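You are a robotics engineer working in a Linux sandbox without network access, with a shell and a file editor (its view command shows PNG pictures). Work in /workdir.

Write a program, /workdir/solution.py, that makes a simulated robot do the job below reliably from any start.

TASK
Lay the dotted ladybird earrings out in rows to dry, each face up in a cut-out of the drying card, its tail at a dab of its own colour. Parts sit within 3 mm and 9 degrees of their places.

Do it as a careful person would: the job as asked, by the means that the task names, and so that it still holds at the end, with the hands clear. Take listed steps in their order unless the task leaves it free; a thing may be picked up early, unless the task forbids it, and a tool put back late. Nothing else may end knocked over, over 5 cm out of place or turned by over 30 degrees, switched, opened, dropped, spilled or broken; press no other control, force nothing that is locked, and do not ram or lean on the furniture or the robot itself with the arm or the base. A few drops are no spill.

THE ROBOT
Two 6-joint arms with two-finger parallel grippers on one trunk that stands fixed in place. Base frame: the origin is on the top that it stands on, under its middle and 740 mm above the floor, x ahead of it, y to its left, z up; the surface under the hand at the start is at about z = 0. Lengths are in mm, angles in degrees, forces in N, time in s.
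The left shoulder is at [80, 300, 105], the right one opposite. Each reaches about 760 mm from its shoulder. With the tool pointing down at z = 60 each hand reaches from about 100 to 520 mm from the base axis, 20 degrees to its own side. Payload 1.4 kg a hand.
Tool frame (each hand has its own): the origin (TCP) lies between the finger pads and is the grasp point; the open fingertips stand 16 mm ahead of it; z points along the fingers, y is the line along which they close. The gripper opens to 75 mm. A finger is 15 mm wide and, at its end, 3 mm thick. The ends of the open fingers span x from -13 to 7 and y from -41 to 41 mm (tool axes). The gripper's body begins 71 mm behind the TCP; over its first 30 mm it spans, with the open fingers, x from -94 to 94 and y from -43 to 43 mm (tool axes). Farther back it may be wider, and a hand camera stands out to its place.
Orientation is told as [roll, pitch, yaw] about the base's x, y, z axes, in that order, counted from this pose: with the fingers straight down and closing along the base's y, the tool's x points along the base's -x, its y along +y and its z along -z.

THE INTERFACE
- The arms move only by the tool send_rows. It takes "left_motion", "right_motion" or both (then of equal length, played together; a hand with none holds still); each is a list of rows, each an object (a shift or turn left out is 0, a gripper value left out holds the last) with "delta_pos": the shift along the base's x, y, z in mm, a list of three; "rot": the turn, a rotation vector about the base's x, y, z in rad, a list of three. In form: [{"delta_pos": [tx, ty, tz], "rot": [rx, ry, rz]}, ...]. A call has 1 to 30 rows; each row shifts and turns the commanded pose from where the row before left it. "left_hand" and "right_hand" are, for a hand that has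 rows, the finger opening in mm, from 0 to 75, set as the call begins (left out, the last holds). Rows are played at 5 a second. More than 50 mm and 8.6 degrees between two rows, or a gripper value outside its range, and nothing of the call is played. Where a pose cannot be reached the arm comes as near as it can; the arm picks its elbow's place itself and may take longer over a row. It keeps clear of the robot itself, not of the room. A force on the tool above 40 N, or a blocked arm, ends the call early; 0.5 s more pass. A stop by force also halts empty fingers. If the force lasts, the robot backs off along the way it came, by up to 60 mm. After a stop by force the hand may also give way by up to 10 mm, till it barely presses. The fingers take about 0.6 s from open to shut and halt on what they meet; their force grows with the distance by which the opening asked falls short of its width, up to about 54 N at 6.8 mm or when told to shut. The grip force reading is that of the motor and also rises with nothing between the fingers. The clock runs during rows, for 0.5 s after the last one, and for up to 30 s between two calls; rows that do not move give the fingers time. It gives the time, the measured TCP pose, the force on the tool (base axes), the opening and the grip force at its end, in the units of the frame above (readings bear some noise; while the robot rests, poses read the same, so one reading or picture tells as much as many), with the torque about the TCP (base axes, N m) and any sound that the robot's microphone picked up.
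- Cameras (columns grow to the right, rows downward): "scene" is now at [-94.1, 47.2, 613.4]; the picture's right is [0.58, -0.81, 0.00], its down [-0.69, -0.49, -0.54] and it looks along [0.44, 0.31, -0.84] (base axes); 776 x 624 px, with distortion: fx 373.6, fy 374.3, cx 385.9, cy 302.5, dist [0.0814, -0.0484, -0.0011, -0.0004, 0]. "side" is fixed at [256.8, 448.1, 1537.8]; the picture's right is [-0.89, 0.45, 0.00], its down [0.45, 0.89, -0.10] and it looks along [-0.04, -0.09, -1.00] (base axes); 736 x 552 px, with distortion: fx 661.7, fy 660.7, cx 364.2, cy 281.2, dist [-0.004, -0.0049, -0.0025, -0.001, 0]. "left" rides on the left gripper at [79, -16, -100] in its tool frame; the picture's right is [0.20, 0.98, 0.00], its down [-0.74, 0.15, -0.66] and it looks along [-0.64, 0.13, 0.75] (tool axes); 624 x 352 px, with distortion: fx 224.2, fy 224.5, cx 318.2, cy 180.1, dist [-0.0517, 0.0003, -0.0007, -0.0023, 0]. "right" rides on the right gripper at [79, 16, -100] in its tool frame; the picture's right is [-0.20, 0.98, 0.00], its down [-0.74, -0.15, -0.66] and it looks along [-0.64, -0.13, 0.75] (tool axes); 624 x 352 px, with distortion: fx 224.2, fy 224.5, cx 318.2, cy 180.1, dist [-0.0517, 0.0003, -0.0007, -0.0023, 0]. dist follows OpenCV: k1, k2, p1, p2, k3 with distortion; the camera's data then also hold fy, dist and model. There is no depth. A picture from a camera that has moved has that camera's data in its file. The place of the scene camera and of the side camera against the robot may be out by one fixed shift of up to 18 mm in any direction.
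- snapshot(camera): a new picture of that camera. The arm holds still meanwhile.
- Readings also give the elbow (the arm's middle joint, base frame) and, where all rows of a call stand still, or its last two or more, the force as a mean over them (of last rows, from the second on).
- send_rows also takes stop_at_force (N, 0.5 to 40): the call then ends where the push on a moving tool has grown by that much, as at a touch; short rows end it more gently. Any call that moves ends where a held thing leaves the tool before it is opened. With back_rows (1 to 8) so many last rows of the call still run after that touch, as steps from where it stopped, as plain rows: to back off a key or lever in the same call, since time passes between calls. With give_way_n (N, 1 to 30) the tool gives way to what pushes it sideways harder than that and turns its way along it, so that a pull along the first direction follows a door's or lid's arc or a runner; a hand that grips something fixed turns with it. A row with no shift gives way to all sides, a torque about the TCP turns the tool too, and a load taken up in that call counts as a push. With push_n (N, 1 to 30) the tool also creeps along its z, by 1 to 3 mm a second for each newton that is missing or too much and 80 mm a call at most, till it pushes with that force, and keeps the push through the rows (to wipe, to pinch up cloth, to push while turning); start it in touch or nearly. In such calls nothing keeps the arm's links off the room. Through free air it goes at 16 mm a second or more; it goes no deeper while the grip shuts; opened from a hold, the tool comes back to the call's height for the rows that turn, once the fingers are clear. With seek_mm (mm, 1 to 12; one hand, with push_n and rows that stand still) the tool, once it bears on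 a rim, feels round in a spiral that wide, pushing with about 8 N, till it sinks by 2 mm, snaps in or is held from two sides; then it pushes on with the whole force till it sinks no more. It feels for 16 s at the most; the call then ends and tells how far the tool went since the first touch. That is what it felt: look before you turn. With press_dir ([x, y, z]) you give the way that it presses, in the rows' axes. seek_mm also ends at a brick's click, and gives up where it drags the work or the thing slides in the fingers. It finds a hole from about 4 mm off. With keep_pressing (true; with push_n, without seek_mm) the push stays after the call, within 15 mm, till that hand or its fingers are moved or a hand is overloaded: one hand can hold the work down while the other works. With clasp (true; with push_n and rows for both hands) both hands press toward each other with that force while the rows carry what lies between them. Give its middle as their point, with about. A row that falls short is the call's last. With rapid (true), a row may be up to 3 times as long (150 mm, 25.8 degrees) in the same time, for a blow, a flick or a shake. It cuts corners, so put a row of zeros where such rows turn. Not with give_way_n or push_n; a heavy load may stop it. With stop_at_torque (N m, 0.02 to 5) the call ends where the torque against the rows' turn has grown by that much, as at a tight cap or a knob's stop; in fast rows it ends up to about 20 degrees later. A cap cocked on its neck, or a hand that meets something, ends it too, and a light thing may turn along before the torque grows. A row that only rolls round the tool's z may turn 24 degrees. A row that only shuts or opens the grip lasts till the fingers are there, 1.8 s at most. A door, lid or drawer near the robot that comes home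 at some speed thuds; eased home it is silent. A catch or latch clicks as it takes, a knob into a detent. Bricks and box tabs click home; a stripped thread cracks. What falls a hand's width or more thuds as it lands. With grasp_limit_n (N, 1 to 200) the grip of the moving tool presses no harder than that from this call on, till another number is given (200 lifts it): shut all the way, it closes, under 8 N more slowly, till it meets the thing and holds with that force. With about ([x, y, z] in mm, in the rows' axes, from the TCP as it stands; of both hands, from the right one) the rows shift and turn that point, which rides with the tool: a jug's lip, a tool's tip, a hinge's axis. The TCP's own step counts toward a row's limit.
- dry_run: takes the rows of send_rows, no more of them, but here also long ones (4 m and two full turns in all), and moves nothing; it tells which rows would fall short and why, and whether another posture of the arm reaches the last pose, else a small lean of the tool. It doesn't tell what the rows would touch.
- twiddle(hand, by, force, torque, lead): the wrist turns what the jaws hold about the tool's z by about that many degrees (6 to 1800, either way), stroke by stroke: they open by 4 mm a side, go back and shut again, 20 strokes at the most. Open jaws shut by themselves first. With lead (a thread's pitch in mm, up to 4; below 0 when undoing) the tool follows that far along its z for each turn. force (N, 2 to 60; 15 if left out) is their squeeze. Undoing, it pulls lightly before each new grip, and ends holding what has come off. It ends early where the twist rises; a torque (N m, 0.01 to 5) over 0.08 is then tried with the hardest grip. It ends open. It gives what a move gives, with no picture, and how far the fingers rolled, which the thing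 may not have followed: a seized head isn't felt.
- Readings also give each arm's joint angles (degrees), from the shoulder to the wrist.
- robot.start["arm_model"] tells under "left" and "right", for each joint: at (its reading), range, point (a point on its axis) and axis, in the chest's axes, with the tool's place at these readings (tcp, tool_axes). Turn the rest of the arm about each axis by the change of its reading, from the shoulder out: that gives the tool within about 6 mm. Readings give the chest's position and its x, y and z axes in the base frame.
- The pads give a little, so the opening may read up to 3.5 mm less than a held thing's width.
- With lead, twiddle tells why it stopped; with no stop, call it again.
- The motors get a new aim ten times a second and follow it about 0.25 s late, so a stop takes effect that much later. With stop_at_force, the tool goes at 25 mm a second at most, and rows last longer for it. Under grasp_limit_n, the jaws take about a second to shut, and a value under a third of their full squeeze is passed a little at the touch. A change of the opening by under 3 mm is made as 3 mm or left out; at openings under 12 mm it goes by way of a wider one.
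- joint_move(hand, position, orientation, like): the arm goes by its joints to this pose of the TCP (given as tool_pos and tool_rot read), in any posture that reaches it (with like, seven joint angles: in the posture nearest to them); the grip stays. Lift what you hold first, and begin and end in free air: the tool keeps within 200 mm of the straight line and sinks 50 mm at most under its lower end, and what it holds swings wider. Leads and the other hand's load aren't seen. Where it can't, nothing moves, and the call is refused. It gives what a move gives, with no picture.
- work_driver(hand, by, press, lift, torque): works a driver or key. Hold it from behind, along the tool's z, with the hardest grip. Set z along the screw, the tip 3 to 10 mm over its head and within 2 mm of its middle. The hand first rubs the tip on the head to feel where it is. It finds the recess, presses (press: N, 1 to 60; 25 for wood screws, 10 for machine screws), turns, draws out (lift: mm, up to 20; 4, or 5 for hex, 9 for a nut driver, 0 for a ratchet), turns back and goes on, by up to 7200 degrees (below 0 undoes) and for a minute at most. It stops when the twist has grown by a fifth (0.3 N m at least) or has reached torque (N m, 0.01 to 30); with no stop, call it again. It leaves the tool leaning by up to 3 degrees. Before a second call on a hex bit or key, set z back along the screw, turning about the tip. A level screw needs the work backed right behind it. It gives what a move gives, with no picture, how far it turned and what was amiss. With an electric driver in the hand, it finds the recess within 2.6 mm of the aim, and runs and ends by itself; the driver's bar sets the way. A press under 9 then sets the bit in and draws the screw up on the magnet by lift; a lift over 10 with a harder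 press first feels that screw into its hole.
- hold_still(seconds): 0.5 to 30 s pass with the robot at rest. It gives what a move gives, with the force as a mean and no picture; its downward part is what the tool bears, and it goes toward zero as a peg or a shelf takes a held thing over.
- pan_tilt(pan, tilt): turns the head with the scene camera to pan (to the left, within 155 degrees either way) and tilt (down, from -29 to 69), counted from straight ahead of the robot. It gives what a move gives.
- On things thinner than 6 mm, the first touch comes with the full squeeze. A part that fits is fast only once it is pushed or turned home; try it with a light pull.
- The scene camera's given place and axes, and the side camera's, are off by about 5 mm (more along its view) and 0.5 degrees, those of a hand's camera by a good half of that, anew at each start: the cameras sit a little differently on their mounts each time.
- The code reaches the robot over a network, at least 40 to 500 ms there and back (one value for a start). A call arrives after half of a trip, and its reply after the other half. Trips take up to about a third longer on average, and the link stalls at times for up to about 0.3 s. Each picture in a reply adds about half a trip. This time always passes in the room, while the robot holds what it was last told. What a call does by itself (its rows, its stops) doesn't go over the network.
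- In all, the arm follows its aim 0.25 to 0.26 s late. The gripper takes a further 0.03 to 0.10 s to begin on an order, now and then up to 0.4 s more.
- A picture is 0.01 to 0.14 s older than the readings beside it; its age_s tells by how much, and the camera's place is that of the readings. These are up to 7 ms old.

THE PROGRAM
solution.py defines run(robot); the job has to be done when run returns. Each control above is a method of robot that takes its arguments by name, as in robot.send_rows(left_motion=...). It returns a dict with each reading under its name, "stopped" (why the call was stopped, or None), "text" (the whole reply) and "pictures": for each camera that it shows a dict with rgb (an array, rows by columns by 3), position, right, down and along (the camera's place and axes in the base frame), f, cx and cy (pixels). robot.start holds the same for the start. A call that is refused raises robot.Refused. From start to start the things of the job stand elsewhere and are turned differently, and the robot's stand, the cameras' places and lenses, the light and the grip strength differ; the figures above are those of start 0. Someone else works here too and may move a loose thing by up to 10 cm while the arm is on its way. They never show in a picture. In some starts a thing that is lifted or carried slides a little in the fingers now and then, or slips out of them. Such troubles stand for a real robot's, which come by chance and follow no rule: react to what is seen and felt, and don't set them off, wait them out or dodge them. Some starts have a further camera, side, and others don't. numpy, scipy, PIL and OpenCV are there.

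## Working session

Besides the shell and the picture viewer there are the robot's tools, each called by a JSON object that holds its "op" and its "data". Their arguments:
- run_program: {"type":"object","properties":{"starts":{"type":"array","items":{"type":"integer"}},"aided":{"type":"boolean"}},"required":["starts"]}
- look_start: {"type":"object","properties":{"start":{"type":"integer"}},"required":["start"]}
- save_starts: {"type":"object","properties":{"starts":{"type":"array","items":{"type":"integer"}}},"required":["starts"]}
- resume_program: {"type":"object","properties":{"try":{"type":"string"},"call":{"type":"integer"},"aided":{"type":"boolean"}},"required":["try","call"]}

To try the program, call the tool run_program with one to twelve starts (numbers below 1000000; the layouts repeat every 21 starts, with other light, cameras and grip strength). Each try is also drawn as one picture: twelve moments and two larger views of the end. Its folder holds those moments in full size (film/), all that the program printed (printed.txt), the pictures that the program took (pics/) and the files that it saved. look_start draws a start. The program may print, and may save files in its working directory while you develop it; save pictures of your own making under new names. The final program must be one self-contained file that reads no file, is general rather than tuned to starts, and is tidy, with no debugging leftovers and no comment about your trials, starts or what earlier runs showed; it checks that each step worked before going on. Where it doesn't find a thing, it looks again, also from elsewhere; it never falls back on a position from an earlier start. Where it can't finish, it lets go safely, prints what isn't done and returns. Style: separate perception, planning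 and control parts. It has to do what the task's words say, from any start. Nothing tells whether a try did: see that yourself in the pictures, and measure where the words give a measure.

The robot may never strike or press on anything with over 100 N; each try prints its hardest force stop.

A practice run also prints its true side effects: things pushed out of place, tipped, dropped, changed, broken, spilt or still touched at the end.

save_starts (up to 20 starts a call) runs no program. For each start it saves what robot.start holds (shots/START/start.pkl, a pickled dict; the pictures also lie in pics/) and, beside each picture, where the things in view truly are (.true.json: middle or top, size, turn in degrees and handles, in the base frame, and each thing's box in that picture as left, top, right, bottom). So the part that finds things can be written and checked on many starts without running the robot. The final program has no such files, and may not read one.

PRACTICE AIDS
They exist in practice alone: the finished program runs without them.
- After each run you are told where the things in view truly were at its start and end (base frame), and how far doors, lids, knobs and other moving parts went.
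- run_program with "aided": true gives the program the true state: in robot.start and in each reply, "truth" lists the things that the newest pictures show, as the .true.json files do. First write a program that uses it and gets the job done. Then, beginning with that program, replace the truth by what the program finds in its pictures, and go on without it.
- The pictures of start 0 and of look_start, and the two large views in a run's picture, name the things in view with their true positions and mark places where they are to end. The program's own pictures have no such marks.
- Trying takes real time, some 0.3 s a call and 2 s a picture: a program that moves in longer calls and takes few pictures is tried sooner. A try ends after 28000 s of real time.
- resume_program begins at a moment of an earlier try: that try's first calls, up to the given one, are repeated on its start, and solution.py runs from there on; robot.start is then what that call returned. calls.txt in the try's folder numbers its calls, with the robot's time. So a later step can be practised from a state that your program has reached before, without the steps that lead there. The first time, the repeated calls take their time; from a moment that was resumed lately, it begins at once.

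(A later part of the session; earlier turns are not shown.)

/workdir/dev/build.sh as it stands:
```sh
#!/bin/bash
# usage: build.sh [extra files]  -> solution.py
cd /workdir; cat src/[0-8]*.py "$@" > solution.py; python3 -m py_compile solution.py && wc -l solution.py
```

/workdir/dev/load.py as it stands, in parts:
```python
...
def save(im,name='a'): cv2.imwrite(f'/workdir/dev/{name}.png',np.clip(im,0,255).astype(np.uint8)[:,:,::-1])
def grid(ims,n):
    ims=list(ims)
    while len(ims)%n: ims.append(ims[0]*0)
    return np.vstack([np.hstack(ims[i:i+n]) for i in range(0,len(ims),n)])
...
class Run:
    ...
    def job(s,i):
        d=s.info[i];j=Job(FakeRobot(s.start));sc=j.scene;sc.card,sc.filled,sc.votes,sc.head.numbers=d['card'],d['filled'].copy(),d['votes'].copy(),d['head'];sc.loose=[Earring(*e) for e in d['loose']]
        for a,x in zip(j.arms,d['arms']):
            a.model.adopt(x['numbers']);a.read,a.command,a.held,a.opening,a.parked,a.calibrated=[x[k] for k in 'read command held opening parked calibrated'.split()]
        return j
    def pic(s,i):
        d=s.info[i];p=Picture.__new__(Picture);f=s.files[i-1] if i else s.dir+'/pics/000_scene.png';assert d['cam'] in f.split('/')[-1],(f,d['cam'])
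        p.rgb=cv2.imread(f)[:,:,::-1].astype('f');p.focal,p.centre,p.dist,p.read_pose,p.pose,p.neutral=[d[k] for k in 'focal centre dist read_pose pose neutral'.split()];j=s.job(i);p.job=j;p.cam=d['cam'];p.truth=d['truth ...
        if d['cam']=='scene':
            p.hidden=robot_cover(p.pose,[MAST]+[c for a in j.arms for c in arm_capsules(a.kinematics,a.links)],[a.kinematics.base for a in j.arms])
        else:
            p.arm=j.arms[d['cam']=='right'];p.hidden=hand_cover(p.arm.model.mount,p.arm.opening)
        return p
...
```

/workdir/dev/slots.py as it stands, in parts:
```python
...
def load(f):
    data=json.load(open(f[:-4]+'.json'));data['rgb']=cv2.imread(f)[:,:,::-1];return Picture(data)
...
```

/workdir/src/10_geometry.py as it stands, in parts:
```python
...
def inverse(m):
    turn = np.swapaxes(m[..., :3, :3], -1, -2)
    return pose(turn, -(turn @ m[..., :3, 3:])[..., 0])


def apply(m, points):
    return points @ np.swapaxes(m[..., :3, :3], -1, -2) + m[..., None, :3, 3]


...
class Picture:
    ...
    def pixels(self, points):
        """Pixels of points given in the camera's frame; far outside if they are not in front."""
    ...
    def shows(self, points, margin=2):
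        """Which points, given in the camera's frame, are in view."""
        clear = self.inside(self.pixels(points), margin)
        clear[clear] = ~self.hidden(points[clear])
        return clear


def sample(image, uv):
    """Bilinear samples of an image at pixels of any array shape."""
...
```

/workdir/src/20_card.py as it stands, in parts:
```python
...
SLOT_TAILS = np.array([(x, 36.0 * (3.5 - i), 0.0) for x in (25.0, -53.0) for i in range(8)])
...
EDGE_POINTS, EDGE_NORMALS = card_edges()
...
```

```bash
cd /workdir; cat src/30_earring.py; cat dev/trace.py; cat dev/z215.py; ls runs/042_start215 | head; ls runs/042_start215/pics | wc -l; cat runs/042_start215/printed.txt | head
```

```text
# ======================================================================================
# Perception: the earrings
# ======================================================================================
# Earring frame: origin in the middle of the body's underside, x toward the hook, z up.

DOME_MIDDLE, DOME_HALF = np.array([0.0, 0.0, 4.5]), np.array([10.2, 8.3, 5.0])
RIM_HALF = np.array([11.0, 9.0])
MARKS = ((-5.7, 2.95, 1.3, 1.3), (-1.47, 5.15, 1.3, 1.25), (3.1, 3.55, 1.3, 1.3),   # x, |y| and half axes:
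         (8.4, 0.0, 2.0, 3.9), (-3.0, 0.0, 9.0, 0.3))                               # dots, head and seam
HOOK_CORNERS = np.array([(11.1, 2.5), (15.0, 5.0), (29.2, 4.9), (32.05, 2.1)])
HOOK_HEIGHT = 0.6


def dome_points(step=0.9, blur=0.55):
    """Points on the dome, and how much paint, rather than black, shows round each."""
    x, y = np.meshgrid(np.arange(-12, 12.01, 0.1), np.arange(-9.9, 9.91, 0.1))
    black = np.any([np.hypot((x - mx) / a, (np.abs(y) - my) / b) < 1 for mx, my, a, b in MARKS], 0)
    paint = ndimage.gaussian_filter(1.0 - black, 10 * blur)
    x, y, paint = (grid[::round(10 * step), ::round(10 * step)] for grid in (x, y, paint))
    out = np.hypot(x / DOME_HALF[0], y / DOME_HALF[1])
    inside = out < 0.95
    return np.c_[x[inside], y[inside], DOME_MIDDLE[2] + DOME_HALF[2] * np.sqrt(1 - out[inside] ** 2)], paint[inside]


def hook_points():
    """Points along the wire loop."""
    corners = HOOK_CORNERS
    parts = ((0, (0.5,)), (1, np.linspace(0.05, 0.95, 8)), (2, (0.3, 0.7)))
    half = [corners[i] + part * (corners[i + 1] - corners[i]) for i, along in parts for part in along]
    half += [corners[3] * (1, part) for part in (0.25, 0.75)]
    return np.array([(x, side * y, HOOK_HEIGHT) for x, y in half for side in (-1, 1)])


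DOME, DOME_PAINT = dome_points()
HOOK = hook_points()
RIM = np.array([(*RIM_HALF * (np.cos(angle), np.sin(angle)), 3.6) for angle in np.arange(32) * np.pi / 16])
PAINT_CHANNELS = np.float32([(1.0, -0.3, -0.3), (0.5, 0.5, -0.5), (-0.3, 1.0, -0.3), (0.3, 0.35, 0.35)])
PAINT_HUES = np.float32([(0.67, 0.17, 0.16), (0.5, 0.4, 0.1), (0.27, 0.53, 0.2), (0.33, 0.33, 0.34)])
GOLD_HUE = np.float32([0.45, 0.32, 0.23])


def hue_of(rgb):
    return (rgb + 0.02) / (rgb + 0.02).sum(-1, keepdims=True)


def behind_dome(points, eye, size=0.98):
    """Whether the dome stands between the eye and these points (earring frame)."""
    start, way = (points - DOME_MIDDLE) / DOME_HALF, (eye[..., None, :] - points) / DOME_HALF
    nearest = np.maximum(-(start * way).sum(-1) / (way * way).sum(-1), 0)
    return np.linalg.norm(start + nearest[..., None] * way, axis=-1) < size


def with_domes(picture, poses):
    """The picture, with what lies behind earrings at these poses counted as hidden."""
    frames = [inverse(m) @ picture.pose for m in poses]
    covered = copy(picture)
    covered.hidden = lambda points: np.any(
        [picture.hidden(points)] + [behind_dome(apply(m, points), m[:3, 3], 1.2) for m in frames], 0)
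    return covered


@dataclass
class EarringFit:
    seen: np.ndarray          # the earring's pose in the camera's frame
    colour: int               # the colour that its paint comes nearest to
    pattern: float            # how well dots, seam and head match, up to 1
    score: float              # the same with what outline and hook add

    @property
    def sound(self):
        """Whether this is an earring, seen from its face."""
        return self.pattern > 0.45 and self.score > 0.92


class EarringView:
    """The part of a picture round an earring of some colour, as evidence for its parts."""

    ZOOM = 3
    WEIGHTS = (1.0, 0.4, 0.5)
    STEPS = np.r_[[0.1] * 3, [0.005] * 3]

    def __init__(self, picture, seen, colour):
        self.picture = picture
        middle = apply(seen, DOME_MIDDLE[None])
        self.scale = self.ZOOM * picture.focal[0] / middle[0, 2]
        reach = int(55 * self.scale / self.ZOOM)
        at = np.clip(picture.pixels(middle)[0], 0, np.array(picture.rgb.shape[1::-1]) - 1).astype(int)
        self.corner = np.maximum(at - reach, 0)
        crop = picture.rgb[self.corner[1]:at[1] + reach, self.corner[0]:at[0] + reach] / np.float32(picture.neutral)
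        rgb = np.maximum(cv2.resize(crop, None, fx=self.ZOOM, fy=self.ZOOM, interpolation=cv2.INTER_CUBIC), 0)
        self.marks = np.maximum(self.blurred(rgb @ PAINT_CHANNELS[colour], 0.3), 0) + 0.01
        hue = hue_of(self.blurred(rgb, 0.4))
        to_paint, to_gold = (np.linalg.norm(hue - other, axis=-1) for other in (PAINT_HUES[colour], GOLD_HUE))
        self.paint = 2 * to_gold / (to_paint + to_gold)
        light = np.log(self.blurred(rgb, 0.25) + 0.12)
        wire = np.tanh(np.maximum(self.ridges(light[..., 0] - light[..., 2], 1.5) / 0.2,
                                  self.ridges(light[..., 0], 1.2) / 0.4))
        self.wire, self.wide_wire = 1.3 * self.blurred(wire, 0.4), 1.9 * self.blurred(wire, 0.9)

    def blurred(self, image, width):
        return cv2.GaussianBlur(image, (0, 0), width * self.scale)

    def ridges(self, image, radius):
        return cv2.morphologyEx(image, cv2.MORPH_TOPHAT, disk(radius * self.scale))

    def visible(self, seen):
        """The points of dome, rim and hook that show at this pose, and the dome's pattern at its points."""
        eye = inverse(seen)[:3, 3]
        normals = (DOME - DOME_MIDDLE) / DOME_HALF ** 2
        facing = normals @ eye / np.linalg.norm(normals, axis=1) / np.linalg.norm(eye)
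        shown = self.picture.shows(apply(seen, np.vstack([DOME, RIM, HOOK])))
        dome, rim, hook = np.split(shown, np.cumsum([len(DOME), len(RIM)]))
        dome &= facing > 0.2
        hook &= ~behind_dome(HOOK + (0, 0, 0.4), eye, 1.05)
        rim &= ~behind_dome(RIM, eye, 1.05)
        return DOME[dome], RIM[rim], HOOK[hook], DOME_PAINT[dome], facing[dome]

    def evidence(self, seen, steps, visible, rough=False):
        """How clearly pattern, outline and hook show at the poses that these small steps lead to."""
        dome, rim, hook, paint, facing = visible
        if len(dome) < 40 or len(rim) < 4:
            return np.zeros((len(steps), 3))
        trials = seen @ step_pose(np.vstack([np.zeros(6), np.diag(self.STEPS)]))
        uv = (self.picture.pixels(apply(trials, np.vstack([dome, rim, hook]))) - self.corner + 0.5) * self.ZOOM - 0.5
        uv = np.float32(uv[0] + np.tensordot(steps / self.STEPS, uv[1:] - uv[0], 1))
        on_dome, on_rim, on_hook = np.split(uv, np.cumsum([len(dome), len(rim)]), 1)

        def look_up(image, at):
            return cv2.remap(image, np.ascontiguousarray(at), None, cv2.INTER_LINEAR, borderMode=cv2.BORDER_REPLICATE)

        x, y, z = (dome / DOME_HALF).T
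        weights = np.sqrt(facing / facing.sum())
        shading = np.linalg.qr(weights[:, None] * np.c_[np.ones(len(x)), x, y, z, x * x, x * y])[0]
        marks = look_up(self.marks, on_dome)
        marks = weights * np.log(np.vstack([paint, marks / marks.mean(1, keepdims=True)]) + 0.5)
        marks -= marks @ shading @ shading.T
        pattern = marks[1:] @ marks[0] / np.sqrt((marks[0] @ marks[0]) * ((marks[1:] ** 2).sum(1) + 0.03 ** 2))
        inner = facing * (paint > 0.9)
        outline = look_up(self.paint, on_dome) @ inner / inner.sum() - look_up(self.paint, on_rim).mean(1)
        wire = look_up(self.wide_wire if rough else self.wire, on_hook).sum(1) if len(hook) else np.zeros(len(steps))
        return np.c_[pattern, outline, wire / max(len(hook), 14)]

    def search(self, seen, reach, yaws):
        """The best poses, with unlike yaws, among shifts up to reach in the earring's own plane."""
        shifts = np.arange(-reach, reach + 0.1, 1.0)
        steps = np.array([(x, y, 0, 0, 0, 0) for x in shifts for y in shifts if np.hypot(x, y) < reach + 1])
        found = []
        for yaw in yaws:
            turned = seen @ flat_pose(0, 0, yaw)
            scores = self.evidence(turned, steps, self.visible(turned), True) @ self.WEIGHTS
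            found.append((scores.max(), yaw, turned @ step_pose(steps[scores.argmax()])))
        best = []
        for _, yaw, m in sorted(found, key=lambda entry: -entry[0]):
            if all(abs(wrapped(yaw - other)) > rad(20) for other, _ in best):
                best.append((yaw, m))
        return [m for _, m in best[:2]]

    def refine(self, seen, spread):
        """Climb to the best pose; spread says how freely each of its six numbers may change."""
        rng, spread = np.random.default_rng(0), np.asarray(spread, float)
        visible, mean = self.visible(seen), np.zeros(6)
        cover = np.diag(np.minimum(spread, [0.8] * 3 + [rad(3)] * 3) ** 2)
        for _ in range(10):
            steps = rng.multivariate_normal(mean, cover, 200)
            scores = self.evidence(seen @ step_pose(mean), steps - mean, visible) @ self.WEIGHTS
            scores -= 0.004 * ((steps / np.maximum(spread, 1e-6)) ** 2).sum(1)
            best = steps[np.argsort(-scores)[:30]]
            cover = (best - mean).T @ (best - mean) / len(best)
            mean = best.mean(0)
        return self.judge(seen @ step_pose(mean))

    def judge(self, seen):
        """How well an earring at this pose matches the picture, and in what colour."""
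        visible = self.visible(seen)
        evidence = self.evidence(seen, np.zeros((1, 6)), visible)[0]
        points = visible[0] if len(visible[0]) else DOME
        rgb = np.median(sample(self.picture.rgb, self.picture.pixels(apply(seen, points))), 0)
        colour = np.linalg.norm(hue_of(rgb / self.picture.neutral) - PAINT_HUES, axis=1).argmin()
        return EarringFit(seen, int(colour), evidence[0], evidence @ self.WEIGHTS)


def fit_lying(picture, guess, colour, reach=5, yaws=rad(np.arange(0, 360, 6))):
    """Fit an earring that lies flat and face up near guess, a level pose.

    None if none shows there, or if the place is seen too nearly edge on.
    """
    seen = inverse(picture.pose) @ guess
    eye = inverse(seen)[:3, 3]
    if eye[2] < 0.37 * np.linalg.norm(eye) or not picture.inside(picture.pixels(apply(seen, DOME_MIDDLE[None])), 8)[0]:
        return None
    view = EarringView(picture, seen, colour)
    fits = [view.refine(start, (5, 5, 0, 0, 0, rad(20))) for start in view.search(seen, reach, yaws)]
    return max((fit for fit in fits if fit.sound and fit.colour == colour),
               key=lambda fit: fit.score, default=None)


# ---- development only ----
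import pickle, time, traceback
np.set_printoptions(suppress=True, linewidth=190, precision=2)
LOG, TR, T0, ST = [], open("trace.txt", "w"), time.time(), dict(call=0, pic=0, t=0, depth=0, truth=None, job=None)
KK = np.array([1, 1, 1, 57.3, 57.3, 57.3])
def tr(*a):
    print("%4d p%3d %5.0fs" % (ST["call"], ST["pic"], ST["t"]), " " * ST["depth"], *a, file=TR, flush=True)
def fp(m): return "(%.0f %.0f %.0f %.0f°)" % (*m[:3, 3], np.degrees(yaw_of(m)))
def show(x):
    if isinstance(x, Arm): return x.hand
    if isinstance(x, Earring): return "%s%s%s h%d" % (COLOURS[x.colour], fp(x.place), "c" * x.checked, x.handled)
    if isinstance(x, EarringFit): return "fit p%.2f s%.2f c%d" % (x.pattern, x.score, x.colour)
    if isinstance(x, Transfer):
        m = x.grasp[:3, :3] @ TOOL_DOWN
        return "T[%s %s(%.0f,%.0f) cost %.1f slot %s spot %s]" % (x.arm.hand, "DRAG" if x.dragged else "g", np.degrees(np.arctan2(-m[0, 1], m[1, 1])), np.degrees(np.arctan2(-m[2, 0], m[2, 2])), x.cost, x.slot, x.spot is not None and fp(x.spot))
    if isinstance(x, np.ndarray) and x.shape == (4, 4): return fp(x)
    if isinstance(x, Picture): return "pic"
    if isinstance(x, float): return "%.2f" % x
    if isinstance(x, Exception): return repr(x)
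    if isinstance(x, (list, tuple)) and len(x) < 6: return "[" + ",".join(show(y) for y in x) + "]"
    return str(x)[:60] if not callable(x) else "fn"
def wrap(owner, name, before=True, after=False):
    f = getattr(owner, name) if owner else globals()[name]
    def g(*a, **k):
        args = a[1:] if owner else a
        if before: tr(name, *map(show, args))
        ST["depth"] += 1; t = time.process_time()
        try: r = f(*a, **k)
        except Exception as e:
            tr("!", name, repr(e)); raise
        finally: ST["depth"] -= 1
        if after: tr(name, "->", show(r), "%.1fs" % (time.process_time() - t))
        return r
    if owner: setattr(owner, name, g)
    else: globals()[name] = g
for n in "survey inspect pick drag seat put_down empty_hand search check_card calibrate lay_out look_round".split(): wrap(Job, n)
wrap(Planner, "transfer", False, True)
_is = Scene.is_seated
def is_(self, p, card, slot):
    r = _is(self, p, card, slot); tr("is_seated ->", r, "slot", slot, "par %.2f %.2f %.2f" % self.parallax(slot), np.array(self.sightings[slot][-1:])); return r
Scene.is_seated = is_
_scan = Scene.scan
def scan(self, p, place):
    n = len(self.loose); _scan(self, p, place); tr("scan", place.round(), [show(e) for e in self.loose[n:]])
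Scene.scan = scan
_fe = Scene.find_earring
def fe(self, p, e):
    t = time.process_time(); r = _fe(self, p, e); tr("find_earring ->", r, show(e), "%.1fs" % (time.process_time() - t)); return r
Scene.find_earring = fe
_settle = Arm.settle
def settle(self, aim, tol, tries):
    ms = []
    def aim2():
        grip, goal = aim(); ms.append(self.miss(self.links, grip, goal)); return grip, goal
    try: return _settle(self, aim2, tol, tries)
    finally:
        LOG.append(("settle", ST["call"], ms))
        if ms: tr("settle", len(ms) - 1, ms[0] * KK, ms[-1] * KK)
Arm.settle = settle
_held = fit_held
def fit_held(p, mount, held, colour):
    r = _held(p, mount, held, colour); d = None if r is None else pose_step(inverse(held) @ r) * KK
    LOG.append(("held", ST["pic"], held, r))
    if d is None or abs(d[:2]).max() > .6 or abs(d[5]) > 2: tr("held change", d)
    return r
_cal = ArmModel.calibrate
def cal(self, views, card, tips=None):
    r = _cal(self, views, card, tips)
    if tips is not None: tr("cal", r, (self.numbers - self.USUAL) / self.SPREAD); LOG.append(("cal", ST["pic"], views, card, tips, self.numbers))
    return r
ArmModel.calibrate = cal
_sv = Scene.survey
def sv(self, pics, extra):
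    _sv(self, pics, extra); tr("card", fp(self.card), "dabs", "".join("rygw?"[d] for d in self.dabs), "walls", np.array(self.room.walls), "loose", len(self.loose), " ".join("%s%.0f,%.0f" % ("rygw"[e.colour], *e.place[:2, 3]) for e in self.loose))
Scene.survey = sv
_bal = Scene.balance
def bal(self, p, cam):
    _bal(self, p, cam); job = ST["job"]
    LOG.append(("pic", ST["pic"], dict(call=ST["call"], cam=cam, pose=p.pose, read_pose=p.read_pose, neutral=p.neutral, focal=p.focal, centre=p.centre, dist=p.dist, card=self.card, filled=self.filled.copy(), votes=self.votes.copy(), head=self.head.numbers,
        loose=[(e.place, e.colour, e.checked, e.handled) for e in self.loose], truth=ST["truth"],
        arms=[dict(read=a.read, command=a.command, numbers=a.model.numbers, held=a.held, opening=a.opening, parked=a.parked, calibrated=a.calibrated) for a in job.arms])))
Scene.balance = bal
_init = Job.__init__
def init(self, robot): ST["job"] = self; _init(self, robot)
Job.__init__ = init
CAP = 1400
class Proxy:
    def __init__(self, robot): self.robot, self.start, self.Refused = robot, robot.start, robot.Refused; ST["truth"] = robot.start.get("truth")
    def __getattr__(self, name):
        def call(**k):
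            if ST["call"] > CAP: raise KeyboardInterrupt("cap")
            r = getattr(self.robot, name)(**k); ST["call"] += 1; ST["t"] = r.get("t", ST["t"])
            if r.get("pictures"): ST["pic"] += 1; ST["truth"] = r.get("truth")
            if r.get("stopped") or "out of reach" in r["text"] or "fall short" in r["text"]: tr("REPLY", name, r["text"] if name == "dry_run" else (r.get("stopped"), [l for l in r["text"].split("\n") if "force" in l or "reach" in l]))
            if name == "send_rows": LOG.append(("move", ST["call"], {a: b for a, b in r.items() if a not in ("text", "truth", "pictures")}, [a.command for a in ST["job"].arms]))
            if "sound" in r["text"] or "heard" in r["text"]: tr("SOUND", [l for l in r["text"].split("\n") if "sound" in l or "heard" in l])
            return r
        return call
_run = run
def run(robot):
    LOG.append(("start", robot.start))
    try: _run(Proxy(robot))
    except BaseException: tr(traceback.format_exc()); print(traceback.format_exc()[-400:] if ST["call"] <= CAP else "CAP")
    finally:
        pickle.dump(LOG, open("log.pkl", "wb")); t = open("trace.txt").read()
        print("calls", ST["call"], "pics", ST["pic"], "real %.0f s" % (time.time() - T0), "cpu %.0f" % time.process_time(), {k: t.count(" " + k + " ") for k in ("pick", "drag", "seat", "put_down", "empty_hand", "search", "calibrate")})
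exec(open('/workdir/dev/load.py').read())
num=lambda f:int(f.split('/')[-1].split('_')[0])
fs=sorted(glob.glob('/workdir/runs/042_start215/pics/*.png'),key=num)
hand=[f for f in fs if 'left' in f or 'right' in f]
print(len(fs),len(hand),[num(f) for f in fs if 'scene' in f][1::3])
last=None;s=''
for f in hand:
    c=f.split('_')[-1][0]
    if c!=last: s+=f' {c}{num(f)}'; last=c
print(s)
T=[label(cv2.resize(cv2.imread(f)[:,:,::-1],(312,176),interpolation=cv2.INTER_AREA),f.split('/')[-1][:-4]) for f in [hand[i] for i in np.linspace(2,len(hand)-1,35).astype(int)]]
save(grid(T,5))
calls.txt
film
film.png
pics
printed.txt
solution.py
1444
Not done: no earring was seated at these dabs: red, yellow, green, green, green, white, white, red, red, yellow, yellow
```

```bash
cd /workdir; cat src/10_geometry.py | sed -n 1,260p; cat src/35_room.py | sed -n 1,80p; ls runs/042_start215/pics | sed -n 1,12p; cat runs/042_start215/pics/$(ls runs/042_start215/pics | grep left | grep json | sed -n 30p)
```

```text
# ======================================================================================
# Geometry: poses, cameras and the arm's kinematics
# ======================================================================================

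def axis_turn(axis, angle):
    """Rotation matrices about coordinate axis 0, 1 or 2; angle may be an array."""
    angle = np.asarray(angle, float)
    i, j = (axis + 1) % 3, (axis + 2) % 3
    m = np.zeros(angle.shape + (3, 3))
    m[..., axis, axis] = 1.0
    m[..., i, i] = m[..., j, j] = np.cos(angle)
    m[..., j, i] = np.sin(angle)
    m[..., i, j] = -np.sin(angle)
    return m


def pose(turn=np.eye(3), place=(0.0, 0.0, 0.0)):
    """4x4 poses from rotation matrices and positions (both may be batches)."""
    turn, place = np.asarray(turn, float), np.asarray(place, float)
    m = np.zeros(np.broadcast_shapes(turn.shape[:-2], place.shape[:-1]) + (4, 4))
    m[..., :3, :3], m[..., :3, 3], m[..., 3, 3] = turn, place, 1.0
    return m


def flat_pose(x, y, yaw, z=0.0):
    x, y, yaw, z = np.broadcast_arrays(x, y, yaw, z)
    return pose(axis_turn(2, yaw), np.stack([x, y, z], -1))


def step_pose(step):
    """The pose of a six-vector: shift, then rotation vector."""
    step = np.asarray(step, float)
    return pose(Rotation.from_rotvec(step[..., 3:]).as_matrix(), step[..., :3])


def pose_step(m):
    return np.concatenate([m[..., :3, 3], Rotation.from_matrix(m[..., :3, :3]).as_rotvec()], -1)


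def inverse(m):
    turn = np.swapaxes(m[..., :3, :3], -1, -2)
    return pose(turn, -(turn @ m[..., :3, 3:])[..., 0])


def apply(m, points):
    return points @ np.swapaxes(m[..., :3, :3], -1, -2) + m[..., None, :3, 3]


def raised(m, height):
    return pose(place=(0.0, 0.0, height)) @ m


def yaw_of(m):
    return np.arctan2(m[..., 1, 0], m[..., 0, 0])


def wrapped(angle):
    return (angle + np.pi) % (2 * np.pi) - np.pi


def apart(a, b):
    """Level distance between two poses."""
    return np.linalg.norm(a[..., :2, 3] - b[..., :2, 3], axis=-1)


def sight_slope(camera, place):
    """How far the line of sight from a camera's pose to a place runs in x and y for each mm that it falls."""
    way = place - camera[..., :3, 3]
    return way[..., :2] / -way[..., 2:]


def levelled(m, z):
    return flat_pose(m[0, 3], m[1, 3], yaw_of(m), z)


def to_segment(points, a, b):
    way = b - a
    part = np.clip(((points - a) * way).sum(-1) / (way * way).sum(-1), 0, 1)
    return np.linalg.norm(points - a - part[..., None] * way, axis=-1)


def to_box(points, half):
    """Distance from a box round the origin; negative inside it."""
    out = np.abs(points) - half
    return np.linalg.norm(np.maximum(out, 0), axis=-1) + np.minimum(out.max(-1), 0)


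def disk(radius):
    size = 2 * max(1, int(round(radius))) + 1
    return cv2.getStructuringElement(cv2.MORPH_ELLIPSE, (size, size))


class Picture:
    """An image with its lens, the camera pose as read, and the best estimate of that pose.

    neutral is the bare table's colour in it; hidden tells which points of the camera's frame
    lie behind the robot.
    """

    def __init__(self, data):
        self.rgb = np.asarray(data["rgb"], np.float32)
        self.focal = np.array([data["f"], data.get("fy", data["f"])], float)
        self.centre = np.array([data["cx"], data["cy"]], float)
        self.dist = np.array(data.get("dist", np.zeros(5)), float)
        axes = np.array([data["right"], data["down"], data["along"]], float).T
        self.read_pose = pose(Rotation.from_matrix(axes).as_matrix(), data["position"])
        self.pose = self.read_pose
        self.neutral = np.median(self.rgb.reshape(-1, 3), 0)
        self.hidden = lambda points: np.zeros(points.shape[:-1], bool)

    def pixels(self, points):
        """Pixels of points given in the camera's frame; far outside if they are not in front."""
        depth = np.maximum(points[..., 2], 1e-3)
        x, y = points[..., 0] / depth, points[..., 1] / depth
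        k1, k2, p1, p2, k3 = self.dist
        r2 = x * x + y * y
        gain = 1 + r2 * (k1 + r2 * (k2 + r2 * k3))
        uv = np.stack([x * gain + 2 * p1 * x * y + p2 * (r2 + 2 * x * x),
                       y * gain + p1 * (r2 + 2 * y * y) + 2 * p2 * x * y], -1)
        widest = 1.35 * np.linalg.norm(self.centre / self.focal)
        return np.where((r2 < widest ** 2)[..., None], uv * self.focal + self.centre, -1e4)

    def inside(self, uv, margin=2):
        size = np.array(self.rgb.shape[1::-1])
        return np.all((uv >= margin) & (uv <= size - 1 - margin), -1)

    def shows(self, points, margin=2):
        """Which points, given in the camera's frame, are in view."""
        clear = self.inside(self.pixels(points), margin)
        clear[clear] = ~self.hidden(points[clear])
        return clear


def sample(image, uv):
    """Bilinear samples of an image at pixels of any array shape."""
    flat = np.asarray(uv, np.float32).reshape(-1, 2)
    layers = image[None] if image.ndim == 2 else np.moveaxis(image, -1, 0)
    values = [ndimage.map_coordinates(layer, flat.T[::-1], order=1, mode="nearest")
              for layer in layers]
    return np.stack(values, -1).reshape(uv.shape[:-1] + image.shape[2:])


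class TopView:
    """Pictures laid on a level plane, white-balanced; each cell comes from the one that faces it best."""

    def __init__(self, pictures, middle, half, scale, z):
        self.scale, self.corner = scale, np.asarray(middle) - half
        rows, columns = np.indices((2 * np.asarray(half)[::-1] / scale).astype(int) + 1)
        self.points = np.dstack([self.corner[0] + scale * columns, self.corner[1] + scale * rows, z + 0 * rows])
        self.rgb = np.ones(rows.shape + (3,), np.float32)
        self.source, facing = np.full(rows.shape, -1), np.zeros(rows.shape)
        for index, picture in enumerate(pictures):
            points = apply(inverse(picture.pose), self.points)
            cosine = points[..., 2] / np.linalg.norm(points, axis=-1)
            better = cosine > facing
            better[better] = picture.shows(points[better])
            self.rgb[better] = sample(picture.rgb, picture.pixels(points[better])) / picture.neutral
            self.source[better], facing[better] = index, cosine[better]
        self.valid = self.source >= 0

    def blurred(self, image, width):
        """The mean over the valid cells within about width mm."""
        weight = self.valid.astype(np.float32).reshape(self.valid.shape + (1,) * (image.ndim - 2))
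        total, weight = (cv2.GaussianBlur(np.float32(layers), (0, 0), width / self.scale).reshape(layers.shape)
                         for layers in (image * weight, weight))
        return total / np.maximum(weight, 1e-3)

    def cells(self, points):
        """Row and column indices of the cells nearest to these points."""
        at = np.rint((np.asarray(points)[..., :2] - self.corner) / self.scale).astype(int)
        return tuple(np.clip(at[..., 1 - k], 0, size - 1) for k, size in enumerate(self.valid.shape))


TOOL_DOWN = np.diag([-1.0, 1.0, -1.0])
WRIST_TO_TCP = np.array([44.3, 0.0, 166.2])
TIP_DEPTH = 16.0
TIP = np.array([0.0, 0.0, TIP_DEPTH])


class Kinematics:
    """One arm. Its joints: azimuth, shoulder, elbow, wrist pitch, wrist lean, tool roll."""

    SHOULDER, UPPER, FORE, BEND, WRIST = 20.0, 264.0, 252.24, np.arctan2(60.0, 245.0), 74.0

    def __init__(self, start, hand):
        model = start["arm_model"][hand]
        self.base = np.array(model["point"][0][:2] + [round(start["chest position"][2])], float)
        limits = rad(np.array(model["range"], float)[[0, 1, 3, 4, 5, 6]])
        limits[0] = np.sort(limits[0] * np.sign(model["axis"][0][2]))
        limits[4] -= np.pi / 2
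        self.low, self.high = limits.T

    def frames(self, q):
        """Poses of upper arm, forearm, wrist link and tool for joint angles q (may be a batch)."""
        q = np.asarray(q, float)

        def link(turn, length=0.0, offset=0.0):
            return pose(turn, (offset, 0.0, length))

        upper = (pose(axis_turn(2, q[..., 0]), self.base)
                 @ link(axis_turn(1, q[..., 1]), offset=self.SHOULDER))
        fore = upper @ link(axis_turn(1, q[..., 2] - self.BEND), self.UPPER)
        wrist = fore @ link(axis_turn(1, q[..., 3] + self.BEND), self.FORE)
        tool = (wrist @ link(axis_turn(0, q[..., 4]) @ axis_turn(2, q[..., 5]), self.WRIST)
                @ pose(place=WRIST_TO_TCP))
        return upper, fore, wrist, tool

    def tool(self, q):
        return self.frames(q)[3]

    def stance(self, q):
        """Postures as azimuth, the wrist's reach, the fingertips' height, pitch, lean and roll."""
        tool = self.tool(q)
        wrist = tool[..., :3, 3] - tool[..., :3, :3] @ WRIST_TO_TCP - self.base
        return np.stack([q[..., 0], np.hypot(wrist[..., 0], wrist[..., 1]), (tool @ np.r_[TIP, 1])[..., 2],
                         q[..., 1:4].sum(-1), q[..., 4], q[..., 5]], -1)

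    def posture(self, stance):
        """Joint angles for stances, elbow up; NaN where one is out of reach."""
        azimuth, reach, height, pitch, lean, roll = np.moveaxis(stance, -1, 0)
        drop = (axis_turn(1, pitch) @ axis_turn(0, lean) @ axis_turn(2, roll) @ (WRIST_TO_TCP + TIP))[..., 2]
        out = reach - self.SHOULDER - self.WRIST * np.sin(pitch)
        up = height - drop - self.base[2] - self.WRIST * np.cos(pitch)
        cosine = (out ** 2 + up ** 2 - self.UPPER ** 2 - self.FORE ** 2) / (2 * self.UPPER * self.FORE)
        bend = np.arccos(np.where(np.abs(cosine) <= 1, cosine, np.nan))
        shoulder = np.arctan2(out, up) - np.arctan2(self.FORE * np.sin(bend),
                                                    self.UPPER + self.FORE * np.cos(bend))
        elbow = bend + self.BEND
        return np.stack([azimuth, shoulder, elbow, pitch - shoulder - elbow, lean, roll], -1)

    def joints(self, tool):
        """Joint angles for tool poses."""
        wrist = tool[..., :3, 3] - tool[..., :3, :3] @ WRIST_TO_TCP - self.base
        azimuth = np.arctan2(wrist[..., 1], wrist[..., 0])
        m = axis_turn(2, -azimuth) @ tool[..., :3, :3]
        return self.posture(np.stack([
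            azimuth, np.hypot(wrist[..., 0], wrist[..., 1]), (tool @ np.r_[TIP, 1])[..., 2],
            np.arctan2(m[..., 0, 2], m[..., 2, 2]) % (2 * np.pi), -np.arcsin(np.clip(m[..., 1, 2], -1, 1)),
            np.arctan2(m[..., 1, 0], m[..., 1, 1])], -1))

    def slack(self, q):
        """The least angle to a joint's end or to a stretched elbow; negative if out of reach."""
        room = np.minimum(q - self.low, self.high - q).min(-1)
        return np.nan_to_num(np.minimum(room, q[..., 2] - self.BEND - rad(12)), nan=-1.0)


# The robot's own bulk. Capsules are (one end, other end, radius), spheres (x, y, z, radius).

MAST = (np.array([-10.0, 0.0, 0.0]), np.array([-150.0, 0.0, 560.0]), 38.0)
MAST_FOOT = (np.array([-28.0, 0.0, 44.0]), np.array([0.0, 0.0, 38.0]), 53.0)
PLATE_HALF = np.array([36.0, 101.0])
STAND = (np.array([0.0, -68.0, 43.0]), np.array([0.0, 68.0, 43.0]), 45.0)      # from the middle of the plate
UPPER_ARM = (np.array([8.0, 0.0, 33.0]), np.array([-44.0, 0.0, 254.0]), 42.0)   # in its own frame
SHOULDER_RADIUS = 47.0
WRIST_SPHERES = np.array([(-65.0, 0, 74, 36), (0, 0, 0, 38), (0, 0, 40, 35)])
FINGERTIP_SPHERES = 8          # so many of the hand's spheres, the first, may rest on the table
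FORE_SPHERES = np.array([(-8.0, 0, 0, 55), (-50, 0, 15, 48), (-35, 0, 85, 40), (-22, 0, 145, 38), (-10, 0, 200, 36)])



# ======================================================================================
# Perception: the table and what stands on it
# ======================================================================================

TABLE_MIDDLE, TABLE_HALF = np.array([300.0, 0.0]), np.array([420.0, 930.0])


def robot_cover(camera, capsules, bases, margin=14.0):
    """A test of which points, given in the frame of a camera at this pose, the robot hides."""
    spheres = [(centre, radius) for a, b, radius in capsules
               for centre in apply(inverse(camera), np.linspace(a, b, int(np.linalg.norm(b - a) / radius) + 2))]

    def hidden(points):
        rays = points / np.linalg.norm(points, axis=-1, keepdims=True)
        places = apply(camera, points)
        behind = np.zeros(points.shape[:-1], bool)
        for centre, radius in spheres:
            if centre @ centre > (2 * radius + margin) ** 2:
                behind |= rays @ centre > np.sqrt(centre @ centre - (radius + margin) ** 2)
        for base in bases:
            behind |= to_box(places[..., :2] - base[:2], PLATE_HALF) < margin
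        return behind

    return hidden


def table_colour(picture, card=None):
    """The colour of the bare table in a picture, beside the card if that is known; None if none shows."""
    points = np.mgrid[0:440:10, -800:800:10, 0:1].reshape(3, -1).T.astype(float)
    if card is not None:
        points = points[to_box(apply(inverse(card), points)[:, :2], CARD_HALF) > 15]
    seen = apply(inverse(picture.pose), points)
    seen = seen[picture.shows(seen)]
    seen = seen[np.argsort(np.linalg.norm(seen, axis=1))[:max(400, len(seen) // 2)]]
    return np.median(sample(picture.rgb, picture.pixels(seen)), 0) if len(seen) > 30 else None


def paints(rgb):
    """How much white-balanced colours look red, yellow and green; about 1 for a match."""
    red, green, blue = np.moveaxis(rgb, -1, 0)
    excess = np.stack([(red - 1.45 * np.maximum(green, blue)) / 0.35, (np.minimum(red, 1.25 * green) - 2 * blue) / 0.3,
                       (green - np.maximum(red, blue)) / 0.3], -1)
    return np.clip(excess / (rgb.max(-1, keepdims=True) + 0.15), 0, 1.3)


def find_spots(top):
    """Places in a top view that look like an earring's body, with their colours, the clearest first."""
    radius = round(19 / top.scale)
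    ring = disk(radius) - np.pad(disk(radius - 1), 1)
    ground = ndimage.percentile_filter(top.blurred(top.rgb[..., 1], 2.0), 88, footprint=ring)
    coloured = paints(top.rgb)
    strengths = np.dstack([top.blurred(coloured, 4.5) - 1.3 * top.blurred(coloured, 18.0),
                           2.5 * (top.blurred(top.rgb.min(-1), 3.5) / np.maximum(ground, 0.5) - 1)])
    strength = np.where(ndimage.binary_erosion(top.valid, disk(4 / top.scale)), strengths.max(-1), 0)
    peaks = (strength == cv2.dilate(strength, disk(14 / top.scale))) & (strength > 0.24)
    order = np.argsort(-strength[peaks])
    return list(zip(top.points[peaks][order], strengths[peaks].argmax(-1)[order]))


def lies_on_table(top, place):
    """Whether bare table surrounds this place."""
    ring = top.cells(place + 21 * axis_turn(2, np.arange(24) * np.pi / 12)[:, :, 0])
    rgb = top.rgb[ring][top.valid[ring]]
    level = rgb.mean(-1) + 1e-3
    plain = (np.abs(rgb / level[:, None] - 1).max(-1) < 0.14) & (level > 0.55) & (level < 1.4)
    return len(rgb) > 6 and plain.mean() > 0.65


def distances_from(solid):
    """For each cell of a stack of layers, the distance in cells from the nearest solid one."""
    level = np.array([cv2.distanceTransform(np.uint8(~layer), cv2.DIST_L2, cv2.DIST_MASK_PRECISE).clip(0, 1e4) ** 2
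                      for layer in solid])
    heights = np.arange(len(solid), dtype=np.float32)[:, None, None]
    return np.sqrt([(level + (heights - height) ** 2).min(0) for height in heights])


class Room:
    """How far points are from all that may stand up from the table, as the scene camera saw it.
000_left.json
000_left.png
000_right.json
000_right.png
000_scene.json
000_scene.png
000_side.json
000_side.png
014_scene.json
014_scene.png
016_scene.json
016_scene.png
{"position": [168.1, 241.2, 177.8], "right": [-0.5432, 0.8371, 0.0654], "down": [0.7691, 0.4649, 0.4387], "along": [0.3368, 0.2885, -0.8963], "f": 224.2, "cx": 318.2, "cy": 180.1, "fy": 224.5, "dist": [-0.0517, 0.0003, -0.0007, -0.0023, 0], "model": "radial", "age_s": 0.029}
```

```bash
cd /workdir; dev/build.sh dev/trace.py; sed -i 's/^CAP = 1400/CAP = 1500/' solution.py; python3 - <<'E'
import cv2,glob
num=lambda f:int(f.split('/')[-1].split('_')[0])
fs=sorted(glob.glob('/workdir/runs/042_start215/pics/*.png'),key=num)
L=[f for f in fs if 'left' in f and 1200<num(f)<1330]
print([num(f) for f in L])
E
```

```text
2369 solution.py
[1247, 1250, 1254, 1258, 1261, 1264, 1267, 1273, 1276, 1288, 1291, 1297, 1301, 1305, 1308]
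```

{"op": "run_program", "data": {"starts": [215], "aided": true}}

```text
start 215: the program ran to its end; ended at 2385 s after 1501 calls; force stops 0; side effects: ladybird white is still touched; picture: runs/043_start215/film.png
truly, at the start (base frame, mm): drying card middle [244.0, 61.0, 6.0], turned -93.0 degrees; red ladybird earring middle [240.0, -197.0, 5.0], turned -135.0 degrees; red ladybird earring middle [156.0, -241.0, 5.0], turned 43.0 degrees; yellow ladybird earring middle [359.0, 342.0, 5.0], turned -66.0 degrees; yellow ladybird earring middle [283.0, 400.0, 5.0], turned 9.0 degrees; green ladybird earring middle [82.0, -99.0, 5.0], turned 20.0 degrees; green ladybird earring middle [270.0, 330.0, 5.0], turned -56.0 degrees; white ladybird earring middle [402.0, -76.0, 5.0], turned -96.0 degrees; white ladybird earring middle [359.0, 392.0, 5.0], turned 64.0 degrees; green ladybird earring middle [382.0, -305.0, 5.0], turned -29.0 degrees; green ladybird earring middle [198.0, 320.0, 5.0], turned 56.0 degrees; white ladybird earring middle [269.0, -265.0, 5.0], turned 176.0 degrees; white ladybird earring middle [381.0, 183.0, 5.0], turned -69.0 degrees; red ladybird earring middle [204.0, -317.0, 5.0], turned -87.0 degrees; red ladybird earring middle [316.0, -157.0, 5.0], turned -133.0 degrees; yellow ladybird earring middle [340.0, 273.0, 5.0], turned -35.0 degrees
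truly, at the end (base frame, mm): drying card middle [244.0, 61.0, 6.0], turned -93.0 degrees; red ladybird earring middle [297.0, 148.0, 13.0], turned -93.0 degrees; red ladybird earring middle [210.0, 9.0, 13.0], turned -94.0 degrees; yellow ladybird earring middle [207.0, -63.0, 13.0], turned -93.0 degrees; yellow ladybird earring middle [296.0, 112.0, 13.0], turned -94.0 degrees; green ladybird earring middle [289.0, 5.0, 13.0], turned -93.0 degrees; green ladybird earring middle [219.0, 153.0, 13.0], turned -92.0 degrees; white ladybird earring middle [287.0, -32.0, 13.0], turned -93.0 degrees; white ladybird earring middle [98.0, 118.0, 5.0], turned 77.0 degrees; green ladybird earring middle [291.0, 40.0, 13.0], turned -93.0 degrees; green ladybird earring middle [222.0, 188.0, 13.0], turned -93.0 degrees; white ladybird earring middle [286.0, -67.0, 13.0], turned -93.0 degrees; white ladybird earring middle [235.0, 301.0, 161.0], turned -91.0 degrees; red ladybird earring middle [214.0, 46.0, 13.0], turned -93.0 degrees; red ladybird earring middle [301.0, 184.0, 13.0], turned -93.0 degrees; yellow ladybird earring middle [294.0, 76.0, 13.0], turned -94.0 degrees
CAP
calls 1501 pics 421 real 1763 s cpu 135 {'pick': 43, 'drag': 0, 'seat': 34, 'put_down': 16, 'empty_hand': 5, 'search': 0, 'calibrate': 2}
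```

```bash
cd /workdir; grep -n "is_seated\|  cal \|check_card\|lay_out\|! " runs/043_start215/trace.txt | cut -c1-190 | head -150
```

```text
5:  49 p 14    90s   cal [1.73 1.63 5.78 0.79 0.55 1.12 0.99 0.77 1.49 2.12 1.13] [-0.12  0.07  0.51 -0.    0.04  0.62 -1.79 -0.18  0.17 -0.74  0.25 -0.24 -0.72 -0.47  0.26  0.69 -0.16  1.05
9:  62 p 17   121s  lay_out 0
23:  97 p 29   171s    is_seated -> True slot 0 par 0.00 0.00 0.00 []
33: 125 p 37   212s    is_seated -> True slot 1 par 0.00 0.00 0.00 []
39: 171 p 51   286s     cal [0.61 0.46 0.94 0.65 1.08 2.28 1.04 0.52 1.06 0.81 0.57] [ 0.04 -0.13 -0.05  0.39  0.26 -1.   -0.51  0.05  0.02  0.04 -0.14 -0.28  0.28 -0.19 -0.2   0.43  0.04  1
50: 211 p 63   355s    is_seated -> True slot 13 par 0.00 0.00 -0.74 [[-0.26  0.02 -0.74 -0.  ]]
69: 262 p 77   428s    is_seated -> True slot 12 par 0.00 0.00 0.27 [[ 0.59 -0.09  0.27  1.48]]
70: 262 p 77   428s  lay_out 1
86: 306 p 90   500s    is_seated -> True slot 2 par 0.00 0.00 -0.26 [[ 0.6   0.1  -0.26  0.15]]
95: 333 p 99   539s    is_seated -> True slot 14 par 0.00 0.00 -0.71 [[-0.44 -0.09 -0.71 -0.24]]
104: 375 p115   591s    is_seated -> True slot 3 par 0.00 0.00 0.33 [[ 0.6   0.08  0.33 -0.27]]
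113: 401 p123   629s    is_seated -> False slot 15 par 0.00 0.00 1.44 [[0.59 0.1  1.44 0.18]]
115: 404 p124   632s    is_seated -> False slot 15 par 0.00 0.00 1.44 [[0.59 0.1  1.44 0.18]]
131: 452 p137   695s    is_seated -> False slot 15 par 0.00 0.00 1.98 [[ 0.6   0.1   1.98 -0.23]]
133: 455 p138   698s    is_seated -> False slot 15 par 0.00 0.00 1.98 [[ 0.6   0.1   1.98 -0.23]]
158: 526 p155   832s    ! seat Setback('the card has been moved')
173: 588 p173   929s    is_seated -> True slot 15 par 0.00 0.00 -0.00 [[ 0.45  0.1  -0.   -0.19]]
174: 588 p173   929s  lay_out 2
183: 611 p180   968s    is_seated -> False slot 8 par 0.00 0.00 1.24 [[ 0.6  -0.13  1.24  0.17]]
185: 614 p181   971s    is_seated -> False slot 8 par 0.00 0.00 1.24 [[ 0.6  -0.13  1.24  0.17]]
200: 655 p190  1034s    ! seat Setback('the card has been moved')
215: 713 p206  1136s    is_seated -> True slot 5 par 0.00 0.00 -0.34 [[ 0.76  0.04 -0.34  0.41]]
231: 751 p219  1190s    is_seated -> True slot 4 par 0.00 0.00 -0.76 [[ 0.58 -0.11 -0.76  0.18]]
243: 788 p230  1250s    is_seated -> True slot 9 par 0.00 0.00 0.19 [[0.43 0.08 0.19 0.15]]
262: 843 p246  1349s    is_seated -> True slot 8 par 0.00 0.00 0.48 [[ 0.45  0.09  0.48 -0.16]]
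263: 843 p246  1349s  lay_out 3
272: 871 p255  1389s    is_seated -> True slot 10 par 0.00 0.00 -0.97 [[-0.38 -0.22 -0.97 -0.2 ]]
281: 896 p263  1421s    is_seated -> True slot 11 par 0.00 0.00 -0.84 [[-0.13 -0.14 -0.84  0.06]]
290: 929 p274  1461s    is_seated -> True slot 6 par 0.00 0.00 -0.44 [[ 0.   -0.1  -0.44 -0.54]]
303: 967 p285  1529s    is_seated -> True slot 7 par 0.00 0.00 0.24 [[ 0.58 -0.11  0.24  0.88]]
304: 967 p285  1529s  check_card
308: 982 p289  1559s   is_seated -> False slot 0 par 0.00 0.00 1.41 [[0.59 0.05 1.41 0.38]]
309: 982 p289  1559s   is_seated -> True slot 1 par 0.00 0.00 0.84 [[ 0.59 -0.17  0.84  0.21]]
310: 985 p290  1566s   is_seated -> False slot 1 par 0.65 1.02 0.23 [[-0.3   0.07 -0.08  0.43]]
311: 985 p290  1566s   is_seated -> False slot 2 par 0.66 0.87 -0.82 [[-0.3  -0.12 -1.11  0.22]]
312: 988 p291  1569s   is_seated -> True slot 3 par 0.63 0.67 -0.07 [[-0.3   0.08 -0.26 -0.37]]
313: 988 p291  1569s   is_seated -> True slot 4 par 0.62 0.60 -1.11 [[-0.3  -0.11 -1.29 -0.06]]
314: 991 p292  1572s   is_seated -> True slot 5 par 0.88 0.27 -0.55 [[-0.48  0.16 -0.68  0.39]]
315: 991 p292  1572s   is_seated -> True slot 6 par 0.34 0.46 -0.45 [[-0.48 -0.06 -0.67 -0.63]]
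316: 994 p293  1579s   is_seated -> True slot 6 par 0.76 0.43 -0.45 [[ 0.58  0.06 -0.19 -0.62]]
317: 994 p293  1579s   is_seated -> True slot 7 par 0.03 -0.00 0.44 [[ 0.58 -0.16  0.63  0.89]]
318: 998 p294  1587s   is_seated -> True slot 7 par 0.64 0.68 0.04 [[-0.2  -0.09 -0.09  1.03]]
319:1001 p295  1591s   is_seated -> False slot 8 par 0.53 0.96 0.05 [[-0.3   0.08 -0.23 -0.09]]
320:1001 p295  1591s   is_seated -> False slot 9 par 0.54 1.01 -0.29 [[-0.3  -0.12 -0.64  0.27]]
321:1004 p296  1598s   is_seated -> False slot 10 par 0.71 0.96 -0.52 [[ 0.58  0.06  0.11 -0.46]]
322:1004 p296  1598s   is_seated -> False slot 11 par 0.50 1.60 -0.64 [[ 0.58 -0.16  0.29 -0.01]]
323:1008 p297  1606s   is_seated -> True slot 12 par 0.71 0.60 -0.10 [[-0.41 -0.01 -0.36  1.17]]
324:1008 p297  1606s   is_seated -> True slot 13 par 0.21 -0.23 -0.80 [[-0.41 -0.23 -0.71  0.14]]
325:1012 p298  1614s   is_seated -> False slot 13 par 0.79 1.39 -0.21 [[0.59 0.06 0.73 0.1 ]]
326:1012 p298  1614s   is_seated -> False slot 14 par 0.73 1.19 -0.18 [[ 0.59 -0.16  0.52 -0.35]]
327:1016 p299  1622s   is_seated -> True slot 15 par 0.63 0.44 -0.22 [[-0.4  -0.14 -0.42 -0.16]]
328:1016 p299  1622s  lay_out 0
330:1019 p300  1626s    ! inspect Setback('the card has been moved')
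336:1034 p304  1658s    is_seated -> False slot 0 par 0.00 0.00 1.41 [[0.59 0.05 1.41 0.38]]
345:1057 p308  1695s    is_seated -> False slot 1 par 0.65 1.02 0.23 [[-0.3   0.07 -0.08  0.43]]
354:1079 p312  1731s    is_seated -> False slot 13 par 0.79 1.39 -0.21 [[0.59 0.06 0.73 0.1 ]]
370:1128 p325  1802s    is_seated -> True slot 0 par 0.00 0.00 1.14 [[ 0.59  0.09  1.14 -0.  ]]
379:1155 p334  1837s    is_seated -> True slot 1 par 0.00 0.00 0.04 [[ 0.6   0.1   0.04 -0.37]]
387:1175 p340  1869s    ! seat Setback('the card has been moved')
402:1227 p353  1960s    is_seated -> True slot 13 par 0.00 0.00 -1.33 [[-0.41 -0.1  -1.33  0.32]]
403:1227 p353  1960s  lay_out 1
405:1230 p354  1964s    is_seated -> False slot 2 par 0.66 0.87 -0.82 [[-0.3  -0.12 -1.11  0.22]]
414:1254 p358  2010s    is_seated -> False slot 14 par 0.73 1.19 -0.18 [[ 0.59 -0.16  0.52 -0.35]]
430:1302 p370  2088s    is_seated -> True slot 2 par 0.00 0.00 0.48 [[ 0.6   0.09  0.48 -0.39]]
439:1330 p379  2126s    is_seated -> True slot 14 par 0.00 0.00 -0.99 [[-0.43 -0.08 -0.99 -0.07]]
440:1330 p379  2126s  lay_out 2
442:1333 p380  2130s    is_seated -> False slot 8 par 0.53 0.96 0.05 [[-0.3   0.08 -0.23 -0.09]]
451:1355 p384  2167s    is_seated -> False slot 9 par 0.54 1.01 -0.29 [[-0.3  -0.12 -0.64  0.27]]
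467:1399 p395  2233s    is_seated -> True slot 9 par 0.00 0.00 0.03 [[0.45 0.1  0.03 0.28]]
476:1426 p404  2268s    is_seated -> True slot 8 par 0.00 0.00 0.31 [[ 0.45  0.09  0.31 -0.23]]
477:1426 p404  2268s  lay_out 3
479:1429 p405  2271s    is_seated -> False slot 10 par 0.71 0.96 -0.52 [[ 0.58  0.06  0.11 -0.46]]
488:1452 p409  2310s    is_seated -> False slot 11 par 0.50 1.60 -0.64 [[ 0.58 -0.16  0.29 -0.01]]
504:1496 p420  2376s    ! seat Setback('the card has been moved')
549:    self.lay_out(colour)
554:  File "solution.py", line 2191, in lay_out
```

```bash
cd /workdir; cat > dev/z215b.py <<'E'
exec(open('/workdir/dev/load.py').read())
R=Run('043_start215')
T=[]
for i in (289,290,295,296,155,190):
    p=R.pic(i); print(i,p.cam,p.neutral)
    sc=p.job.scene
    seen=inverse(p.pose)@sc.card
    pts=apply(seen,EDGE_POINTS+3*EDGE_NORMALS);pin=apply(seen,EDGE_POINTS-2*EDGE_NORMALS);k=p.shows(pts)&p.shows(pin)
    n=len(SLOT_TAILS)*24
    for nm,sel in(('slot',np.arange(len(k))<n),('rim',np.arange(len(k))>=n)):
        print('  ',nm,np.median(sample(p.rgb,p.pixels(pts[k&sel])),0),np.median(sample(p.rgb,p.pixels(pin[k&sel])),0))
    if i in(289,290):
        raw=p.rgb[...,0]-p.rgb[...,2]; b=p.rgb/p.neutral*128; bal=b[...,0]-b[...,2]
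        T+=[p.rgb,b,np.dstack([128+2*raw]*3),np.dstack([80+2*bal]*3)]
save(grid(T,2))
E
python3 dev/z215b.py
```

```text
289 left [ 97.24 120.65 136.2 ]
   slot [142.31 138.28 119.53] [70.6  68.2  61.66]
   rim [141.18 139.96 126.33] [120.89 148.21 165.75]
290 left [125.39 155.79 177.67]
   slot [112.02 106.61  92.36] [58.91 63.09 53.21]
   rim [118.88 113.33  98.99] [ 87.85 108.52 122.74]
295 left [123.66 152.49 172.25]
   slot [133.71 129.46 111.56] [68.87 72.95 64.4 ]
   rim [144.58 139.63 120.  ] [110.86 139.11 158.88]
296 left [106.19 131.22 148.53]
   slot [112.68 109.83  93.92] [54.2  51.28 45.81]
   rim [126.16 120.63 105.52] [ 93.27 114.99 130.69]
155 left [132.54 162.59 183.67]
   slot [109.57 103.51  85.6 ] [56.41 53.36 44.54]
   rim [123.99 122.13 109.59] [100.3  120.85 135.59]
190 left [ 88.24 110.06 124.77]
   slot [128.55 124.38 106.12] [55.81 55.54 54.95]
   rim [129.04 125.31 107.77] [ 77.07  95.95 110.06]
```

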